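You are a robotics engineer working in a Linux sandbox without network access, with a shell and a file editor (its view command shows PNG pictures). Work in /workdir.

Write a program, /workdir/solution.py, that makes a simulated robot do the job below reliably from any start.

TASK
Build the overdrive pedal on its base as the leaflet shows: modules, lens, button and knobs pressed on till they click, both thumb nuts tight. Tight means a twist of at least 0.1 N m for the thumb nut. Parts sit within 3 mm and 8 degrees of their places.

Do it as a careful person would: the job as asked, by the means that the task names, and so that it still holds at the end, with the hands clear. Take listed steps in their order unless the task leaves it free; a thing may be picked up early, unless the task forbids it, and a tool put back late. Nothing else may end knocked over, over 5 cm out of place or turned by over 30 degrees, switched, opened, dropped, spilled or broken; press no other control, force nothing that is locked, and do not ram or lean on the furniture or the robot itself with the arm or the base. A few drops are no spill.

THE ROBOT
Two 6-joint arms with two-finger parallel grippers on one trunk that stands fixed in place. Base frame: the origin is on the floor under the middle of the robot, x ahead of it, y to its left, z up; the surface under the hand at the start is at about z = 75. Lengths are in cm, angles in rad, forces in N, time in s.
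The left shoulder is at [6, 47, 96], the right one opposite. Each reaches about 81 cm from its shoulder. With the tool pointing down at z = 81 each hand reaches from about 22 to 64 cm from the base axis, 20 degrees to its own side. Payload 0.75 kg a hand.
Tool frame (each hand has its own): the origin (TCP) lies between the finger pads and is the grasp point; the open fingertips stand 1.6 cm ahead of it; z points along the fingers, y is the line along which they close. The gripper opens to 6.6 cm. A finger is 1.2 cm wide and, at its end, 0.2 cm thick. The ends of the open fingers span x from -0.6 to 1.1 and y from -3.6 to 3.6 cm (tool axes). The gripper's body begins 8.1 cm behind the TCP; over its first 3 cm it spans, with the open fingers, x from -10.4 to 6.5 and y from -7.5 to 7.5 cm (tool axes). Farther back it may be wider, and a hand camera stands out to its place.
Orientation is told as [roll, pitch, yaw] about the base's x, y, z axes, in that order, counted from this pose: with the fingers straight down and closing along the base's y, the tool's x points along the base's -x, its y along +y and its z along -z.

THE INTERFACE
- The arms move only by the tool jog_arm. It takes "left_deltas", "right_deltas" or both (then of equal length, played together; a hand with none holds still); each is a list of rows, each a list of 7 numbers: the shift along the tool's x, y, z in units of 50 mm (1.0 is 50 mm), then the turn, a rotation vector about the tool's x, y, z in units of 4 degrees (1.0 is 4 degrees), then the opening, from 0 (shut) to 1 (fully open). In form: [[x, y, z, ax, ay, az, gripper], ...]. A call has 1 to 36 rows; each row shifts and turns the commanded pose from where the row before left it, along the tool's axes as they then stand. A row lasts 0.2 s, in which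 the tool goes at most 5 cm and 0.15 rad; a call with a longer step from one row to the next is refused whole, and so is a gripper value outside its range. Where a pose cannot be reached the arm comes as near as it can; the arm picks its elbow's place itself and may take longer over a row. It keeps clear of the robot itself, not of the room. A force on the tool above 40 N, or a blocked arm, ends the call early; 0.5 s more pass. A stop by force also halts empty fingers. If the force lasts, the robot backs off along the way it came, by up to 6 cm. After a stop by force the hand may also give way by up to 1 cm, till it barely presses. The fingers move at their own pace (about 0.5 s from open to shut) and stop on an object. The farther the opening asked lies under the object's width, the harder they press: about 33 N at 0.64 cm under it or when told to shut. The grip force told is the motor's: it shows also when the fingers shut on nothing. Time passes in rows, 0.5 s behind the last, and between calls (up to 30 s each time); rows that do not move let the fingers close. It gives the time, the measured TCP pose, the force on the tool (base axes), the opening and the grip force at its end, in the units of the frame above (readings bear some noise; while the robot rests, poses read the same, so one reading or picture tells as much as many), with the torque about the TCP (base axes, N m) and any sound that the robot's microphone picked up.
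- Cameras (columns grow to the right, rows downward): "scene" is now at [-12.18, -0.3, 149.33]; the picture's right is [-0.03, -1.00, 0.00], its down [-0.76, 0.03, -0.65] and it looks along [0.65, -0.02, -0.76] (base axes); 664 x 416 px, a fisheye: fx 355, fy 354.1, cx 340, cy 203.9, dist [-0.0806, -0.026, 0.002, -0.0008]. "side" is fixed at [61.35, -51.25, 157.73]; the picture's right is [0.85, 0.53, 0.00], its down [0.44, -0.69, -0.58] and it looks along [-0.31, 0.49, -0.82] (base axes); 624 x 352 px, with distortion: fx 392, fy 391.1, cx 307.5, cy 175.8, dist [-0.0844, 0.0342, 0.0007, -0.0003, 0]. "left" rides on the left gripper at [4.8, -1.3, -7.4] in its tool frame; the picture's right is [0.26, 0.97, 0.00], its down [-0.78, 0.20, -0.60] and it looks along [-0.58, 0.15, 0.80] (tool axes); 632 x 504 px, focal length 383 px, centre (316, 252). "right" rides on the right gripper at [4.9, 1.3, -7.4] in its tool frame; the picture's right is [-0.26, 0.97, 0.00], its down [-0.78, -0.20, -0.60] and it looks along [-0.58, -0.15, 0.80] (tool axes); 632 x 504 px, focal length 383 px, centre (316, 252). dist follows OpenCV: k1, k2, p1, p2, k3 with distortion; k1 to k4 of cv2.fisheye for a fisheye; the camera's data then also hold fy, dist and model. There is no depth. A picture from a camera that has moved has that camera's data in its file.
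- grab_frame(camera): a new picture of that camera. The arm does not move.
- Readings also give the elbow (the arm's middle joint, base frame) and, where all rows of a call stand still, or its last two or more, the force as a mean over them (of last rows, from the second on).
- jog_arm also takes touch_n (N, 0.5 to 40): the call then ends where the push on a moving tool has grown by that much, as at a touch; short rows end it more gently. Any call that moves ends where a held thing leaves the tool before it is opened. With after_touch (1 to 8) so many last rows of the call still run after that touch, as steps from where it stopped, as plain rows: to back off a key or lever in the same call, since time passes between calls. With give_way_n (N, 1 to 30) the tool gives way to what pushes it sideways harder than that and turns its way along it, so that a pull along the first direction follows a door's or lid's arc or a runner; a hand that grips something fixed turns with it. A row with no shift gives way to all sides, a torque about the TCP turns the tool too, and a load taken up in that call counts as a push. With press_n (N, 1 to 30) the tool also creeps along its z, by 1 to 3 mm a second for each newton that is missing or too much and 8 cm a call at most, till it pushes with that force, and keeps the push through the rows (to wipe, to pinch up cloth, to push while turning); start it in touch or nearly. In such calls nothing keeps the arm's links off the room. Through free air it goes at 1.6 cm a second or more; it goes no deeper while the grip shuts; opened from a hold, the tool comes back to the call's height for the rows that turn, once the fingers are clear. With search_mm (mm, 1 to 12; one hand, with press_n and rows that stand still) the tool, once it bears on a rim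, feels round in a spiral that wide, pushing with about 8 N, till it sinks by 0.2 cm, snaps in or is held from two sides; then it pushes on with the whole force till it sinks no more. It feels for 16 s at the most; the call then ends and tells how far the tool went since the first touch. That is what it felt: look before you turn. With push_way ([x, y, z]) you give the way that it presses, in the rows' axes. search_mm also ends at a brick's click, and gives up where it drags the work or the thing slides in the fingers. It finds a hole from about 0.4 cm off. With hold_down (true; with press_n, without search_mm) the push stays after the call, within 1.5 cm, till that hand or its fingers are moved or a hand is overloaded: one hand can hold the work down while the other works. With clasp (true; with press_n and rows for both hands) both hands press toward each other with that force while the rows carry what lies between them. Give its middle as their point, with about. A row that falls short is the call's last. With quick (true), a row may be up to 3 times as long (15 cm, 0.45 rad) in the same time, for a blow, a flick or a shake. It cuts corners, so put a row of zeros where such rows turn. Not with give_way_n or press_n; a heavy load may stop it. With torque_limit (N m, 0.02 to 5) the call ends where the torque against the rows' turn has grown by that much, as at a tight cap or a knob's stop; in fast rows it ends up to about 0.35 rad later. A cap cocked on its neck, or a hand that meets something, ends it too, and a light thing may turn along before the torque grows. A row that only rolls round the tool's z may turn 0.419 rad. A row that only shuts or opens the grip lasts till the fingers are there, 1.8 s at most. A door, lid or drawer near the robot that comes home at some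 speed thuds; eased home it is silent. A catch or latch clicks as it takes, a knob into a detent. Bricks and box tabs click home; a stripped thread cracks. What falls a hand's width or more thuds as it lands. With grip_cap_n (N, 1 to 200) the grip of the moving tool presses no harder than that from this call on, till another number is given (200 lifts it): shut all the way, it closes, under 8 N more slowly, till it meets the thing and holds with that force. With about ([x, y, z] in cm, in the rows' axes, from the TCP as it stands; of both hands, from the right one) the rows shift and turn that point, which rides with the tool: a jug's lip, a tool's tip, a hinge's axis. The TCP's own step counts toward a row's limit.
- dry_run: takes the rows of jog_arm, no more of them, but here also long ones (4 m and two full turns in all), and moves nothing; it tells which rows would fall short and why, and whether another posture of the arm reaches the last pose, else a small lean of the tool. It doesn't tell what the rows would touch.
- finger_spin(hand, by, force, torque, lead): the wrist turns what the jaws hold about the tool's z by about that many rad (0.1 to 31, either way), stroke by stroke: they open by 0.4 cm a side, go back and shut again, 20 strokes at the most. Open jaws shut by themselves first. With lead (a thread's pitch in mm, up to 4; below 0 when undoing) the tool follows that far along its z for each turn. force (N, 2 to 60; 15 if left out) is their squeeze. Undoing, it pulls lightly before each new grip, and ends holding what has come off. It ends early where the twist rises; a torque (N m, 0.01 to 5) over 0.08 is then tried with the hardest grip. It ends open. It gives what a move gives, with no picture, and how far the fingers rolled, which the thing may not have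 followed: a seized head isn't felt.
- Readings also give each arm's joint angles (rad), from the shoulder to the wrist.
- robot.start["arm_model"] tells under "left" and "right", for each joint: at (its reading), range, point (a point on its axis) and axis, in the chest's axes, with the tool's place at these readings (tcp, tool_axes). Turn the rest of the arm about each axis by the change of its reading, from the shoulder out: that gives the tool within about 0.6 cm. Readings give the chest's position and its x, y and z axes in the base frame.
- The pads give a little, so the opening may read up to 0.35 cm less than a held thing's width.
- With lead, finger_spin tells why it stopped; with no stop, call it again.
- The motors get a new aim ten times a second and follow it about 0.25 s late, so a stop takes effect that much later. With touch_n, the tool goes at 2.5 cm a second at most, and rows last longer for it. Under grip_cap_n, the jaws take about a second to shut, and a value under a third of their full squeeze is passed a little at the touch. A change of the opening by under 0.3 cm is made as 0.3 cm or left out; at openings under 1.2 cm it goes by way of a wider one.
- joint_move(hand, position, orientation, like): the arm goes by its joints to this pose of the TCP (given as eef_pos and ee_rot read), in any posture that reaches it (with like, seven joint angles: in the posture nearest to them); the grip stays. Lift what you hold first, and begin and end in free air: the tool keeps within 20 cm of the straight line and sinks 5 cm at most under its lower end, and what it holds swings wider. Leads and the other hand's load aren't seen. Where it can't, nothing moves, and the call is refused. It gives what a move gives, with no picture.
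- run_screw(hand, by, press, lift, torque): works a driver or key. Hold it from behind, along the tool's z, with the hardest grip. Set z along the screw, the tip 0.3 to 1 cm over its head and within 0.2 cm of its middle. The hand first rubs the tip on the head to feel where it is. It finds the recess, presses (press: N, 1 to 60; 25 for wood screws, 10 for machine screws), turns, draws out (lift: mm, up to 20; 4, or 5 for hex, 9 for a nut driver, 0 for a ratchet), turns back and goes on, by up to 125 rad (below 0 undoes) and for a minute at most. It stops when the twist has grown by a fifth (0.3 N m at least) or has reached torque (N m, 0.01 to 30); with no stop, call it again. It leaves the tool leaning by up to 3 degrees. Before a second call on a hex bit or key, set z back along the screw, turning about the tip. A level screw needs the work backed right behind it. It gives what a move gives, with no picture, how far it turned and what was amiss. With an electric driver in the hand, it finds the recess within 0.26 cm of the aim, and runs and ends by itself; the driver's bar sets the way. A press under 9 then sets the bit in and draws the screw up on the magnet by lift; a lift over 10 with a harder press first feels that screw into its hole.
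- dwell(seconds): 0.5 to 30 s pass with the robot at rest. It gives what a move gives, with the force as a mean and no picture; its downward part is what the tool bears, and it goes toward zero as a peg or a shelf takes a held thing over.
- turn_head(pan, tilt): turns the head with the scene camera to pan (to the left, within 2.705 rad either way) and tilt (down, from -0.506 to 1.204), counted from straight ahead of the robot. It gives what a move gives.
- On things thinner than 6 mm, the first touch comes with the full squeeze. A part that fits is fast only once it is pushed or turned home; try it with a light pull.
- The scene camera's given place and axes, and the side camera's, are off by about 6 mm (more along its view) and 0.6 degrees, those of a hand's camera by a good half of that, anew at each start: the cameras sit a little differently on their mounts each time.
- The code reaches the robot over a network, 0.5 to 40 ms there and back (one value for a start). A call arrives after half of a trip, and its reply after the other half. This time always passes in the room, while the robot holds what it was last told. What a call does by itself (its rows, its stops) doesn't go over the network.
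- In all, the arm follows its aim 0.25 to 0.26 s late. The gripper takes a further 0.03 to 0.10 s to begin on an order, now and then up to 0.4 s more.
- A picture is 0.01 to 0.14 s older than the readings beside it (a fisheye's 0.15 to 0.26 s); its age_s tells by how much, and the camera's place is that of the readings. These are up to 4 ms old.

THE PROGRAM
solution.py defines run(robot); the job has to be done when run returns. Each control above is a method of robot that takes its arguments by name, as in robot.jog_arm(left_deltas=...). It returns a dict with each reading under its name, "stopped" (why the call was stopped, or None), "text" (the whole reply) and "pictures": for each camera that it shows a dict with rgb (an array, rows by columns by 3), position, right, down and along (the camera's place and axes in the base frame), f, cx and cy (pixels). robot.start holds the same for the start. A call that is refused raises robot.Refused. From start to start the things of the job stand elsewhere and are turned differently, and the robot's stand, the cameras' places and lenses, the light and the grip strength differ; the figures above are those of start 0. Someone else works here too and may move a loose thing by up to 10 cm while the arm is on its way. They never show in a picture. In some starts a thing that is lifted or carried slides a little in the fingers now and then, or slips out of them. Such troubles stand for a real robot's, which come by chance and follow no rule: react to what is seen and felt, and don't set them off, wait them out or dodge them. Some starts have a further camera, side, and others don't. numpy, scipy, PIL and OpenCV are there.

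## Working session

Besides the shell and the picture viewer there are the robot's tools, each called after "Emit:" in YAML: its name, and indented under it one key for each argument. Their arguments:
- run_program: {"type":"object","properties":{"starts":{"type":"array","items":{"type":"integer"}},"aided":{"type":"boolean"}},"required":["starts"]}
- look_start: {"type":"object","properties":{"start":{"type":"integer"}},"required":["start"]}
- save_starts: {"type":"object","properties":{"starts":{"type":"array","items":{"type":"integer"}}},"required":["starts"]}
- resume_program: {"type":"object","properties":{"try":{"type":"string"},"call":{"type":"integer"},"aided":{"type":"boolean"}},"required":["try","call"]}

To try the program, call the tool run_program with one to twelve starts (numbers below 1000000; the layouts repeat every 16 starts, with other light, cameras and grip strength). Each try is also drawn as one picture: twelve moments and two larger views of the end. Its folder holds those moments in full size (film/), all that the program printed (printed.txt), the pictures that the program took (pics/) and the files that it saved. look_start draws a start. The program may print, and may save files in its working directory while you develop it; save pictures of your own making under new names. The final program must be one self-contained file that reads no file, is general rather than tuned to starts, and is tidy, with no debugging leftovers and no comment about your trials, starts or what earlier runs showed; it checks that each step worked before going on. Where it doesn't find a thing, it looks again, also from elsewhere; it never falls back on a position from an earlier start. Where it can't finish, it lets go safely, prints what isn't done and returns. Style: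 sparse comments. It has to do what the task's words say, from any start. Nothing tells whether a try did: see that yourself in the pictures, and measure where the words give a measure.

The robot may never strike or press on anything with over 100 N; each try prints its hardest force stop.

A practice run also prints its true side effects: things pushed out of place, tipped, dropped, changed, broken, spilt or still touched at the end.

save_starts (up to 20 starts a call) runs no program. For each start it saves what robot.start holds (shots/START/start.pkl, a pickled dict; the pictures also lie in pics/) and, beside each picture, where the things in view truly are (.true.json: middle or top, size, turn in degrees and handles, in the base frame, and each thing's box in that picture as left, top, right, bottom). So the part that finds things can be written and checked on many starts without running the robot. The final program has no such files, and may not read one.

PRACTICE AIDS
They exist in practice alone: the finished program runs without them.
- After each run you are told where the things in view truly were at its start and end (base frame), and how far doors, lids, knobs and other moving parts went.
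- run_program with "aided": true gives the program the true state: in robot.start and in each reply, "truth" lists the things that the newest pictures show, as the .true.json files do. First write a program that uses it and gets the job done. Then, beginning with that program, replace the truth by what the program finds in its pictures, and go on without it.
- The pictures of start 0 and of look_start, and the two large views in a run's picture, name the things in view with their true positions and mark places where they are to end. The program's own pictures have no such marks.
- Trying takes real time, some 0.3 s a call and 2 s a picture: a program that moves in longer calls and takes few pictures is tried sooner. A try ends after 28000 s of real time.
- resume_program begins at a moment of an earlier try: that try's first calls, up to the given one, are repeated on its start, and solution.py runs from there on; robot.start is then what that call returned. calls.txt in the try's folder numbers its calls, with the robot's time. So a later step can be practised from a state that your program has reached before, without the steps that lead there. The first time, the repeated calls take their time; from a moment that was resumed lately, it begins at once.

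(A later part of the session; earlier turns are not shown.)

```bash
cd /workdir && cat dev/src/c_vision.py dev/src/d_arm.py
```

```text
# ---------------------------------------------------------------- fitting shapes to pictures

def sample(image, uv):
    uv = uv.astype(np.float32)
    return cv2.remap(image, uv[..., 0], uv[..., 1], cv2.INTER_LINEAR, borderMode=cv2.BORDER_REPLICATE)


def ramp(x, low, high):
    return np.clip((x - low) / (high - low), 0, 1)


def tints(rgb):
    logs = np.log(rgb + 6)
    return logs[..., 0] - logs[..., 1], logs[..., 2] - logs[..., 1]


def mat_tint(rgb):
    """The tint of the grey-green mat in a picture, or None; it serves as the white balance."""
    small = cv2.resize(rgb, None, fx=0.25, fy=0.25, interpolation=cv2.INTER_AREA).astype(np.float32)
    a, b = tints(small[small[..., 1] > 45])
    green = (a < -0.03) & (a > -0.35) & (b < 0.1) & (b > -0.4) & (a + b < -0.13)
    if green.sum() < 800:
        return None
    a, b = a[green], b[green]
    near = abs(a - np.median(a)) < 0.03
    return np.array([np.median(a[near]), np.median(b[near])]) if near.sum() > 500 else None


# hue, its leeway, and the saturation from which a colour counts
HUES = {"wood": (-60, 22, 0.17), "brass": (-74, 17, 0.4), "yellow": (-82, 17, 0.35), "orange": (-42, 20, 0.4),
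        "red": (-7, 17, 0.45), "green": (-142, 25, 0.35), "blue": (112, 30, 0.35)}
RING = {"white": 0.4, "black": 0.7}


class View:
    """A picture with its camera's pose, and the shapes (in the camera's frame) that may hide things in it."""

    def __init__(self, rgb, f, centre, pose, screens, balance):
        self.rgb, self.f, self.centre, self.pose, self.screens, self.balance = rgb, f, centre, pose, screens, balance
        self.size = np.array(rgb.shape[1::-1])
        self.maps, self.whole, self.light, self.doubt = {}, self, None, 0.15

    def cut(self, low, high, shrink=1):
        """A part of the picture, or a smaller copy, as a view of its own."""
        low = np.clip(low, 0, self.size - 16).astype(int)
        high = np.clip(high, low + 16, self.size).astype(int)
        rgb = cv2.resize(self.rgb[low[1]:high[1], low[0]:high[0]], None, fx=1 / shrink, fy=1 / shrink, interpolation=cv2.INTER_AREA)
        part = View(rgb, self.f / shrink, (self.centre - low + 0.5) / shrink - 0.5, self.pose, self.screens, self.balance)
        part.whole, part.doubt = self.whole, self.doubt
        return part

    def around(self, point, radius):
        p = apply(inv(self.pose), point)
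        reach = 1.3 * radius * self.f / max(p[2] - radius / 2, 2) + 12
        return self.cut(self.pixel(p) - reach, self.pixel(p) + reach)

    def brightness(self):
        """How bright the mat is in the whole picture."""
        if self.light is None:
            small = self.cut((0, 0), self.size, 4)
            (a, b), bright = np.array(tints(small.map("smooth"))) - self.balance[:, None, None], small.rgb.max(2)
            mat = (abs(a) < 0.04) & (abs(b) < 0.1) & (bright > 35) & (small.map("clear") > 0)
            self.light = np.median(bright[mat]) if mat.sum() > 200 else 90
        return self.light

    def map(self, name):
        if name not in self.maps:
            self.maps[name] = np.float32(self._make(name))
        return self.maps[name]

    def _make(self, name):
        if name == "smooth":
            return cv2.GaussianBlur(self.rgb.astype(np.float32), (0, 0), 0.6)
        smooth = self.map("smooth")
        if name == "clear":
            clear = np.ones(self.size[::-1], np.uint8)
            for shape, T, grow in self.screens:
                for corners in shape.corners:
                    self.fill(clear, apply(T, corners + grow * unit(corners - corners.mean(0))), 0)
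            return clear
        if name == "edges":
            soft = cv2.GaussianBlur(smooth, (0, 0), 0.7)
            scale = (2.5 + 0.04 * soft.mean(2))[..., None] * 8
            gx, gy = cv2.Sobel(soft, -1, 1, 0) / scale, cv2.Sobel(soft, -1, 0, 1) / scale
            xx, xy, yy = (gx * gx).sum(2), (gx * gy).sum(2), (gy * gy).sum(2)
            field = np.dstack([xx - yy, 2 * xy]) / (xx + yy + np.sqrt(xx + yy) + 0.3)[..., None]
            return field * self.map("clear")[..., None]
        if name == "knots":
            edges, blur = self.map("edges"), self.f / 55
            return 6 * (cv2.GaussianBlur(norm(edges, axis=2), (0, 0), blur) - norm(cv2.GaussianBlur(edges, (0, 0), blur), axis=2))
        if name == "tone":
            a, b = tints(cv2.GaussianBlur(smooth, (0, 0), 0.7))
            return np.stack([a - self.balance[0] - 0.15, b - self.balance[1] - 0.05, smooth.max(2) / self.whole.brightness()])
        a, b, bright = self.map("tone")
        colour, hue = np.hypot(a, b), np.arctan2(b, a) / DEG
        if name in HUES:
            centre, leeway, least = HUES[name]
            return ramp(colour, 0.6 * least, 1.4 * least) * ramp(abs(wrap(hue - centre, 360)), 1.5 * leeway, 0.7 * leeway)
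        grey = ramp(a, -0.11, -0.04) * ramp(a, 0.22, 0.12)
        if name == "mat":
            return ramp(abs(a + 0.14), 0.1, 0.05) * ramp(abs(b + 0.1), 0.26, 0.16)
        if name == "black":
            return ramp(bright, 0.7, 0.4) * ramp(colour, 0.45, 0.25) * np.maximum(grey, ramp(bright, 0.2, 0.1))
        if name == "navy":
            return ramp(bright, 1.1, 0.7) * ramp(b - 0.4 * a, 0.04, 0.14) * ramp(colour, 0.8, 0.55)
        if name == "cream":
            return grey * ramp(b, -0.03, -0.1) * ramp(b, -0.65, -0.45) * ramp(bright, 0.25, 0.5)
        return grey * ramp(b, -0.34, -0.18) * ramp(b, 0.3, 0.2) * ramp(bright, 0.4, 0.7)

    def pixel(self, points):
        return points[..., :2] / np.maximum(points[..., 2:], 0.5) * self.f + self.centre

    def fill(self, image, corners, value, origin=0):
        """Draws the convex solid with these corners (camera frame)."""
        ahead = corners[:, 2] > 0.6
        if ahead.any() and not ahead.all():
            a, b = corners[ahead][:, None], corners[~ahead][None]
            cuts = a + (b - a) * (a[..., 2:] - 0.6) / (a[..., 2:] - b[..., 2:])
            corners = np.vstack([corners[ahead], cuts.reshape(-1, 3)])
        if ahead.any():
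            hull = cv2.convexHull(((self.pixel(corners) - origin) * 16).astype(np.int32))
            cv2.fillConvexPoly(image, hull, value, shift=4)

    def on_plane(self, uv, z):
        ray = self.pose[:3, :3] @ np.r_[(uv - self.centre) / self.f, 1]
        return self.pose[:3, 3] + ray * (z - self.pose[2, 3]) / min(ray[2], -0.02)

    def shows(self, points, others=(), border=5):
        """Which points (camera frame) are inside the picture and not hidden."""
        uv = self.pixel(points)
        seen = (points[:, 2] > 2) & ((uv > border) & (uv < self.size - 1 - border)).all(1)
        for shape, T, grow in self.screens + list(others):
            if seen.any():
                back = inv(T)
                seen[seen] = ~shape.hides(back[:3, 3], apply(back, points[seen]), grow)
        return seen

    def window(self, name, low, size):
        image = self.map(name)
        out = np.zeros((size[1], size[0]) + image.shape[2:], np.float32)
        a, b = np.clip(low, 0, self.size), np.clip(low + size, 0, self.size)
        if (b > a).all():
            out[a[1] - low[1]:b[1] - low[1], a[0] - low[0]:b[0] - low[0]] = image[a[1]:b[1], a[0]:b[0]]
        return out

    def match(self, shape, pose, radius):
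        """How well a shape's edges and colours match the picture, for shifts of up to radius pixels."""
        T = inv(self.pose) @ pose
        trace, nothing = Trace(self, shape, T, bare=True), np.zeros((2 * radius + 1,) * 2, np.float32)
        if len(trace.uv) < 8 or apply(T, shape.middle)[2] < 3:
            return nothing
        low = np.maximum(trace.uv.min(0).astype(int) - 5, -radius)
        size = np.minimum(trace.uv.max(0).astype(int) + 6, self.size + radius) - low
        if (size < 4).any():
            return nothing
        at = np.round(trace.uv - low).astype(int)
        inside = ((at >= 0) & (at < size)).all(1)
        nx, ny = trace.normal.T
        stencil = np.zeros((size[1], size[0], 2), np.float32)
        np.add.at(stencil, (at[inside, 1], at[inside, 0]),
                  (np.c_[nx * nx - ny * ny, 2 * nx * ny] * trace.weight[:, None] / trace.weight.sum())[inside])
        frame = low - radius, size + 2 * radius
        score = cv2.matchTemplate(self.window("edges", *frame), stencil, cv2.TM_CCORR)
        labels = np.full(size[::-1], 255, np.uint8)
        for corners, paint in zip(shape.corners, shape.paints):
            self.fill(labels, apply(T, corners), paint, low)
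        paints, clear = np.bincount(labels.ravel(), minlength=256)[:255], self.window("clear", *frame)
        for paint in np.flatnonzero(paints):
            body = np.uint8(labels == paint)
            ring = np.float32(cv2.dilate(body, np.ones((9, 9))) - cv2.dilate(body, np.ones((3, 3))))
            stencil = np.float32(body / body.sum() - RING.get(PAINTS[paint], 1) * ring / (ring.sum() + 1))
            score += (cv2.matchTemplate(self.window(PAINTS[paint], *frame) * clear, stencil, cv2.TM_CCORR)
                      * 0.6 * np.sqrt(paints[paint]) / np.sqrt(paints).sum())
        return score

    def scan(self, shape, pose, radius):
        """The best match when the shape slides at its height, and its pose there."""
        _, best, _, spot = cv2.minMaxLoc(self.match(shape, pose, radius))
        centre = apply(pose, shape.middle)
        return best, shift(*self.on_plane(self.pixel(apply(inv(self.pose), centre)) + spot - radius, centre[2]) - centre) @ pose

    def blobs(self, name, least):
        """Centres and areas of the patches of a colour."""
        mask = cv2.morphologyEx(np.uint8(self.map(name) * self.map("clear") > 0.5), cv2.MORPH_OPEN, np.ones((2, 2)))
        _, _, stats, centres = cv2.connectedComponentsWithStats(mask)
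        return [(c, area) for c, area in zip(centres[1:], stats[1:, 4]) if area >= least]


def slide(views, shape, pose, reach, plane=(X, Y), reluctance=0.0):
    """Slides a shape in a plane, by up to reach, to where it matches all the views best."""
    steps = np.arange(-int(reach / 0.06), int(reach / 0.06) + 1) * 0.06
    moves = np.stack(np.meshgrid(steps, steps), -1) @ np.array(plane)
    total = -reluctance * norm(moves, axis=-1)
    for view in views:
        uv = view.pixel(apply(inv(view.pose), apply(pose, shape.middle) + moves))
        uv -= uv[len(steps) // 2, len(steps) // 2]
        radius = int(min(abs(uv).max(), 80)) + 1
        total += sample(cv2.dilate(view.match(shape, pose, radius), np.ones((3, 3))), uv + radius) / len(views)
    return total.max(), shift(*moves.reshape(-1, 3)[total.argmax()]) @ pose


class Trace:
    """The visible edge points of a shape in one view, and the picture's edges near them."""

    def __init__(self, view, shape, T, others=(), bare=False):
        self.view, self.shape = view, shape
        P, along, out, weight, paint = shape.outline(inv(T)[:3, 3])
        index = np.flatnonzero(weight > 0)
        index = index[~shape.hides(inv(T)[:3, 3], P[index]) & (apply(T, P[index])[:, 2] > 2)]
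        whole = weight[index].sum()
        self.index = index = index if bare else index[view.shows(apply(T, P[index]), others)]
        self.share = weight[index].sum() / (whole + 1e-9)
        self.points, self.paint = P[index], paint[index].astype(int)
        self.uv = view.pixel(apply(T, self.points))
        run = (view.pixel(apply(T, self.points + 0.01 * along[index])) - self.uv) * 100
        self.along = unit(run)
        self.normal = self.along[:, ::-1] * (1, -1)
        outward = ((view.pixel(apply(T, self.points + 0.01 * out[index])) - self.uv) * self.normal).sum(1)
        self.normal[outward < 0] *= -1
        self.rim = abs(outward) > 1e-9
        self.weight = weight[index] * np.minimum(1, norm(run, axis=1) * min(shape.step, 0.15) / 3)

    def search(self, reach, keep=5):
        """Finds the strongest colour steps across each edge point, within reach pixels."""
        s = np.arange(-reach - 1, reach + 1.1, 0.5)
        line = self.uv[:, None] + s[:, None] * self.normal[:, None]
        if not len(line):
            self.offset = self.strength = np.zeros((0, keep))
            return self
        colour = sum(sample(self.view.map("smooth"), line + k * self.along[:, None]) for k in (-1, 0, 1)) / 3
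        step = norm(colour[:, 2:] - colour[:, :-2], axis=2)
        level = colour[:, 1:-1].mean(2)
        a, b, c = step[:, :-2], step[:, 1:-1], step[:, 2:]
        contrast = b / (2.5 + 0.05 * level[:, 1:-1])
        strength = np.where((b > a) & (b >= c), contrast ** 2 / (1 + contrast ** 2) * (1 + 0.25 * np.log1p(contrast)), 0)
        for paint in np.unique(self.paint[self.rim]):
            if PAINTS[paint] not in ("metal", "chrome", "white"):
                rows = self.rim & (self.paint == paint)
                like = np.pad(sample(self.view.map(PAINTS[paint]), line[rows]), ((0, 0), (3, 3)), "edge")
                strength[rows] *= np.clip(0.7 + 0.6 * (like[:, :-10] - like[:, 10:]), 0.2, 1.15)
        offset = s[2:-2] + 0.25 * (a - c) / np.minimum(a - 2 * b + c, -1e-6) * (strength > 0)
        best = np.argsort(-strength * np.exp(-0.5 * (offset / reach) ** 2), axis=1)[:, :keep]
        self.offset, self.strength = np.take_along_axis(offset, best, 1), np.take_along_axis(strength, best, 1)
        return self

    def pull(self, T, width):
        """The misfit in pixels, its slope for a twist of the shape, and how far each point is trusted."""
        Q = apply(T, self.points)
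        at = ((self.view.pixel(Q) - self.uv) * self.normal).sum(1)
        miss = self.offset - at[:, None]
        belief = self.strength ** 2 / (1 + (miss / width) ** 2) ** 2
        best = belief.argmax(1)[:, None]
        miss = np.take_along_axis(miss, best, 1)[:, 0]
        trust = np.take_along_axis(np.minimum(self.strength, 1), best, 1)[:, 0] / (1 + (miss / width) ** 2) ** 2
        g = np.c_[self.normal, -(self.normal * Q[:, :2]).sum(1) / Q[:, 2]] * self.view.f / Q[:, 2:] @ T[:3, :3]
        return miss, np.c_[g, np.cross(self.points, g)], trust

    def support(self, T):
        """The share of the visible edges that the picture bears out."""
        return (self.pull(T, 1.5)[2] * self.weight).sum() / (self.weight.sum() + 3)


class Fit:
    """Moves shapes until their edges lie on those of the pictures.

    terms lists (view, shape); place(x) gives each shape's pose in its camera's frame; x has the prior spread sigma.
    """

    def __init__(self, terms, place, sigma, reach=(6, 3), x=None, hiding=lambda view: [], faith=1.0):
        sigma = np.asarray(sigma, float)
        x = np.zeros(len(sigma)) if x is None else x
        for width in reach:
            poses = place(x)
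            self.traces = [Trace(view, shape, T, hiding(view) + [(s, U, 0) for (v, s), U in zip(terms, poses) if v is view and U is not T])
                           .search(width) for (view, shape), T in zip(terms, poses)]
            backs = [inv(T) for T in poses]
            chain = slope(lambda y: np.array([untwist(B @ T) for B, T in zip(backs, place(y))]), x)[1]
            for soft in np.geomspace(max(width * 0.6, 1), max(width * 0.2, 0.8), 6):
                self.info, push = np.zeros((len(x), len(x))), -x / sigma ** 2
                for trace, T, C in zip(self.traces, place(x), chain):
                    miss, J, trust = trace.pull(T, soft)
                    weighted = J.T * (faith * trace.weight * trust / (0.4 + 0.35 * soft) ** 2)
                    self.info += C.T @ weighted @ J @ C
                    push += C.T @ weighted @ miss
                self.cov = inv(self.info + np.diag(sigma ** -2.0))
                x = x + self.cov @ push
        self.x, self.poses = x, place(x)
        self.support = [trace.support(T) for trace, T in zip(self.traces, self.poses)]
        self.seen = [trace.weight.sum() for trace in self.traces]


# ---------------------------------------------------------------- the arms

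class Trouble(Exception):
    """A step did not go as planned."""


class Lost(Trouble):
    """A part is not where it was thought to be."""

    def __init__(self, thing):
        super().__init__(f"the {thing.kind} went missing")
        self.thing = thing


def hand_pose(yaw, pitch=0.0):
    """Fingers down, the camera looking toward yaw; pitch swings the fingers that way."""
    return turn(Z * yaw) @ turn(Y * (np.pi - pitch))


class Arm:
    JOINTS = [0, 1, 3, 4, 5, 6]
    FRICTION = np.array([4.4, 11.5, 6.5, 2, 2, 3]) * 1e-3     # how far a joint trails its aim
    SAG = np.array([0, -7, -4.3, 0, 0, 0]) * 1e-3
    STIFFNESS = np.array([44, 182, 220, 28, 80, 10]) * 100   # N cm per rad
    PLAY = np.array([1, 1, 1, 1.5, 2, 7]) * 1e-3
    WOBBLE = np.array([1, 1, 1.5, 1.5, 2, 3]) * 1e-3         # what the calibration cannot foresee
    # errors: joint offsets, bending under weight, play in the gears, the shoulder's and the flange's pose
    USUAL = np.r_[np.zeros(6), 0, -0.008, -0.017, 0, -0.008, 0, -PLAY * (0.8, 0.5, 0.5, 0.5, 0.8, 0.9), np.zeros(12)]
    SPREAD = np.r_[0.02, 0.025, 0.03, 0.045, 0.045, 0.06, 1e-4, 0.008, 0.01, 0.012, 0.012, 0.01, PLAY * 0.5,
                   0.15, 0.15, 0.15, 0.006, 0.006, 0.002, 0.15, 0.1, 0.2, 0.005, 0.005, 0.005]

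    def __init__(self, robot, name):
        self.robot, self.name, self.side = robot, name, 1 if name == "left" else -1
        model, start = robot.start["arm_model"][name], robot.start
        chest = axes_pose(start["chest position"], start["chest axes"])
        self.at, self.range = (np.array(model[key])[self.JOINTS] for key in ("at", "range"))
        self.pivots = apply(chest, np.array(model["point"])[self.JOINTS])
        self.axes = unit(np.array(model["axis"])[self.JOINTS] @ chest[:3, :3].T)
        self.flange = chest @ axes_pose(model["tcp"], model["tool_axes"])
        self.shoulder = self.pivots[1]
        self.upper, self.fore, self.reach = norm(np.diff(np.vstack([self.pivots[[1, 2, 4]], self.flange[:3, 3]]), axis=0), axis=1)
        self.zero = 0
        self.zero = self.at - self.rough_joints(self.flange)
        self.errors, self.slack, self.trim = self.USUAL.copy(), np.zeros(6), np.eye(4)
        self.q, self.opening, self.held, self.hold, self.clasp = self.at, 6.6, None, None, 0
        self.read(start)
        self.lag, self.friction, self.gain = self.SAG, self.FRICTION, 0.7
        self.aim, self.anchored, self.clicked = self.q + self.lag, False, False
        picture = start["pictures"][name]
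        self.mount = inv(self.chain(self.q)[0]) @ axes_pose(picture["position"], [picture[k] for k in ("right", "down", "along")])
        self.balance = np.array([-0.12, -0.13])

    def chain(self, q):
        """The tool's pose as the motors tell it, and each joint's axis and a point on it."""
        T, axes, pivots = np.eye(4), np.empty((6, 3)), np.empty((6, 3))
        for i, (axis, pivot, angle) in enumerate(zip(self.axes, self.pivots, q - self.at)):
            axes[i], pivots[i] = T[:3, :3] @ axis, T[:3, :3] @ pivot + T[:3, 3]
            step = turn(axis * angle)
            step[:3, 3] = pivot - step[:3, :3] @ pivot
            T = T @ step
        return T @ self.flange, axes, pivots

    def tool(self, q=None, slack=None, errors=None):
        """Where the tool truly is."""
        q, slack = (self.q if q is None else q), (self.slack if slack is None else slack)
        e = self.errors if errors is None else errors
        T, axes, pivots = self.chain(q)
        arm = apply(T, np.array([-1.5, 0, -10])) - pivots
        lever = (axes[:, 0] * arm[:, 1] - axes[:, 1] * arm[:, 0]) / 30
        T = self.chain(q + e[:6] + e[6:12] * lever + e[12:18] * slack)[0]
        T = shift(*self.shoulder) @ twist(e[18:24]) @ shift(*-self.shoulder) @ T @ twist(e[24:])
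        return self.trim @ T if errors is None else T

    def stretch(self, T):
        return norm(T[:3, 3] - self.reach * T[:3, 2] - self.shoulder)

    def rough_joints(self, T):
        wrist = T[:3, 3] - self.reach * T[:3, 2] - self.shoulder
        d, a, b = np.clip(norm(wrist), 5, self.upper + self.fore - 0.01), self.upper, self.fore
        waist = np.arctan2(wrist[1], wrist[0])
        shoulder = np.arccos(wrist[2] / norm(wrist)) - np.arccos((a * a + d * d - b * b) / (2 * a * d))
        elbow = np.pi - np.arccos((a * a + b * b - d * d) / (2 * a * b))
        M = (turn(Z * waist) @ turn(Y * (shoulder + elbow))).T @ T
        roll, spin = np.arctan2(M[1, 2], M[0, 2]), np.arctan2(M[2, 1], -M[2, 0])
        return np.array([-self.side * waist, shoulder, elbow, -self.side * roll, lean(M), -self.side * spin]) + self.zero

    def reaches(self, T, stretch=58.8, spare=0.1):
        q = self.rough_joints(T) - self.errors[:6]
        return (24 < self.stretch(T) < stretch and q[4] > 0.3 and abs(q[3]) < 1.7
                and (q > self.range[:, 0] + spare).all() and (q < self.range[:, 1] - spare).all())

    def refine(self, T, q, pose_of):
        for _ in range(8):
            here, axes, pivots = self.chain(q)
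            miss = gap(pose_of(q), T)
            J = np.vstack([np.cross(axes, here[:3, 3] - pivots).T, axes.T * 20])
            q = q + np.linalg.solve(J.T @ J + 1e-3 * np.eye(6), J.T @ (miss * (1, 1, 1, 20, 20, 20)))
            if norm(miss) < 1e-3:
                break
        return q

    def joints(self, T, slack=None):
        return self.refine(T, self.rough_joints(T) - self.errors[:6], lambda q: self.tool(q, slack))

    def read(self, reply):
        roll, pitch, yaw = reply[self.name + "_ee_rot"]
        T = shift(*reply[self.name + "_eef_pos"]) @ turn(Z * yaw) @ turn(Y * pitch) @ turn(X * roll) @ turn(Y * np.pi)
        q = np.array(reply[self.name + "_joint angles"])[self.JOINTS]
        self.q = (q + self.refine(T, q, lambda q: self.chain(q)[0])) / 2
        self.reply, self.width = reply, reply[self.name + "_grip_width"]
        self.force, self.torque = np.array(reply[self.name + "_wrist_force"]), np.array(reply[self.name + "_ft_torque"])
        if self.held:
            self.held.pose = self.tool() @ self.hold

    def play(self, rows, aim, **options):
        """Plays rows that lead to this aim; tells whether the arm was stopped on the way."""
        rows = [[*map(float, row / np.repeat((5, 4 * DEG), 3)), float(np.clip(self.opening / 6.6, 0, 1))] for row in rows]
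        self.read(self.robot.jog_arm(**{self.name + "_deltas": rows}, **options))
        text, self.aim = self.reply["text"], aim
        self.clicked |= "snap" in text or "click" in text
        stopped = bool(self.reply["stopped"]) or "out of reach" in text or abs(aim - self.q).max() > 0.25
        if stopped:
            self.aim, self.lag, self.gain = self.q, self.SAG, 0.7
        if self.held and self.width < self.clasp - 0.35:
            thing, self.held = self.held, None
            raise Lost(thing)
        return stopped

    def send(self, aims, **options):
        knots, aims = [self.aim] + list(aims), []
        for a, b in zip(knots, knots[1:]):
            step = gap(self.chain(a)[0], self.chain(b)[0])
            aims += list(np.linspace(a, b, int(max(norm(step[:3]) / 4.5, norm(step[3:]) / 0.135)) + 2)[1:])
        poses = [self.chain(q)[0] for q in [self.aim] + aims]
        rows = [untwist(inv(A) @ B) for A, B in zip(poses, poses[1:])]
        return any(self.play(rows[i:i + 36], aims[i:i + 36][-1], **options) for i in range(0, len(rows), 36))

    def follow(self, path, pace=3.5, free=True, **options):
        """Goes through these joint angles, with the aim ahead by what friction takes, and eases out at the end."""
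        knots, steps = [self.q] + list(path), []
        for a, b in zip(knots, knots[1:]):
            poses = [self.chain(a + (b - a) * t)[0] for t in np.linspace(0, 1, 7)]
            moves = np.array([gap(A, B) for A, B in zip(poses, poses[1:])])
            n = int(6 * max(norm(moves[:, :3], axis=1).max() / pace, norm(moves[:, 3:], axis=1).max() / min(0.11, pace / 4))) + 1
            steps += [a + (b - a) * (i + 1) / n for i in range(n)]
        last = ([self.q] + steps)[-2]
        steps[-1:] = [last + (steps[-1] - last) * t for t in (0.55, 0.85, 1, 1)]
        start, before, aims, slack = self.q, self.q, [], self.slack
        side = np.clip((self.aim - self.q - self.lag) / self.friction, -1, 1) * (abs(steps[-1] - start) > 5e-4)
        for q in steps:
            side = np.clip(side + (q - before) / 5e-4, -1, 1)
            slack = np.clip(slack + (q - before) / self.PLAY, -1, 1)
            aims.append(q + self.lag + side * self.friction)
            before = q
        stopped = self.send(aims, **options)
        self.slack = slack if len(path) > 1 or abs(self.q - start).max() > 0.1 else np.clip(self.slack + (self.q - start) / self.PLAY, -1, 1)
        if free and not stopped:
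            short = np.clip(steps[-1] - self.q, -0.04 * self.gain, 0.04 * self.gain) * (abs(side) == 1)
            MOVES.append((self.name, start, steps[-1], self.q, self.aim, side, len(steps), self.force, self.reply[self.name + "_ft_torque"]))
            self.lag = np.clip(self.lag + self.gain * short, self.SAG - 0.03, self.SAG + 0.03)
            if self.gain == 0.2:
                self.friction = np.clip(self.friction + 0.06 * short * side, 0.5 * self.FRICTION, 1.6 * self.FRICTION)
            self.gain = max(self.gain / (1 + 0.6 * self.gain), 0.2)
        return stopped

    def line(self, T, pace=3.5, **options):
        here = self.tool()
        way = gap(here, T)
        n = int(max(norm(way[:3]) / 1.5, norm(way[3:]) / 0.1)) + 1
        return self.follow([self.joints(nudge(here, way * (i + 1) / n)) for i in range(n)], pace, **options)

    def settle(self, T, close=0.05, tries=6):
        """Creeps up on a pose till the readings agree with it."""
        for _ in range(tries):
            miss = gap(self.tool(), T)
            if norm(miss[:3] * (1, 1, 0.5)) < close and norm(miss[3:]) < close * 0.25:
                break
            goal = self.joints(T)
            self.follow([self.joints(T, np.clip(self.slack + (goal - self.q) / self.PLAY, -1, 1))])

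    def roll(self, angle, pace, **options):
        """Turns the last joint alone."""
        n, last = int(abs(angle) / pace) + 1, np.eye(6)[5]
        return self.play([last * angle / n] * n, self.aim - self.side * angle * last, **options)

    def relax(self):
        """Takes the strain off the joints, so that they stay where they are."""
        self.send([self.q + self.lag])

    def grip(self, opening, **options):
        self.opening = opening
        self.send([self.q + self.lag] * 2, **options)

    def push(self, forces, **options):
        """Presses straight down where the tool is, with one force for each row."""
        T, axes, pivots = self.chain(self.q)
        levers = -np.cross(axes, apply(T, np.array([PAD, 0, TIP])) - pivots)[:, 2]
        return self.send([self.q + self.lag + levers * force / self.STIFFNESS for force in forces], **options)

    def pieces(self, T, width):
        """The gripper's shapes and their poses."""
        return [(PALMS[self.side], T)] + [(shapes[s], T @ shift(0, s * width / 2, 0))
                                          for s in (1, -1) for shapes in (FINGERS, KNUCKLES)]

    def bones(self, q):
        pivots = self.chain(q)[2]
        return np.vstack([np.linspace(pivots[1], pivots[2], 7), np.linspace(pivots[2], pivots[4], 9)])


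class Calibration:
    """Finds both arms' errors and the pedal's pose from sightings of the pedal."""

    def __init__(self, arms, pedal):
        self.arms, self.guess, self.sightings = arms, pedal, []
        self.usual = np.r_[Arm.USUAL, Arm.USUAL, np.zeros(4)]
        self.spread = np.r_[Arm.SPREAD, Arm.SPREAD, 3, 3, 0.3, 0.1]
        self.x, self.cov = self.usual.copy(), np.diag(self.spread ** 2)

    def pedal(self, x=None):
        x = (self.x if x is None else x)[-4:]
        return nudge(self.guess, np.r_[x[:3], 0, 0, x[3]])

    def share(self, arm):
        return np.r_[np.arange(30) + 30 * self.arms.index(arm), 60:64]

    def expect(self, arm, q, slack, x):
        return inv(arm.tool(q, slack, x[:30]) @ arm.mount) @ self.pedal(x)

    def linear(self, arm, q, slack):
        x = self.x[self.share(arm)]
        back = inv(self.expect(arm, q, slack, x))
        J = np.zeros((6, len(self.x)))
        J[:, self.share(arm)] = slope(lambda y: untwist(back @ self.expect(arm, q, slack, y)), x)[1]
        wobble = J[:, self.share(arm)[:6]] * Arm.WOBBLE
        return J, wobble @ wobble.T + np.diag([0.03, 0.03, 0.03, 1e-3, 1e-3, 1e-3]) ** 2

    def doubt(self, arm):
        """The covariance of the pedal's pose as this arm's camera will see it now."""
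        J, noise = self.linear(arm, arm.q, arm.slack)
        return noise / 4 if arm.anchored else (J @ self.cov @ J.T + noise) * 2

    def add(self, arm, seen, info):
        error = inv(info / 6 + np.diag(np.repeat((5, 0.3), 3) ** -2.0))
        self.sightings.append([arm, arm.q, arm.slack, seen, error, None])
        for _ in range(3 if len(self.sightings) < 20 else 1):
            H, push = np.diag(self.spread ** -2.0), (self.usual - self.x) / self.spread ** 2
            for sighting in self.sightings:
                arm, q, slack, seen, error, linear = sighting
                if linear is None or len(self.sightings) in (2, 5, 9, 14, 19):
                    sighting[5] = linear = self.linear(arm, q, slack)
                miss = untwist(inv(self.expect(arm, q, slack, self.x[self.share(arm)])) @ seen)
                weight = inv(linear[1] + error)
                if sighting is not self.sightings[-1] or _ or len(self.sightings) >= 20:
                    weight = weight / max(1, miss @ weight @ miss / 15)
                H += linear[0].T @ weight @ linear[0]
                push += linear[0].T @ weight @ miss
            self.cov = inv(H)
            self.x = self.x + self.cov @ push
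        for arm in self.arms:
            arm.errors = self.x[self.share(arm)[:30]]
```

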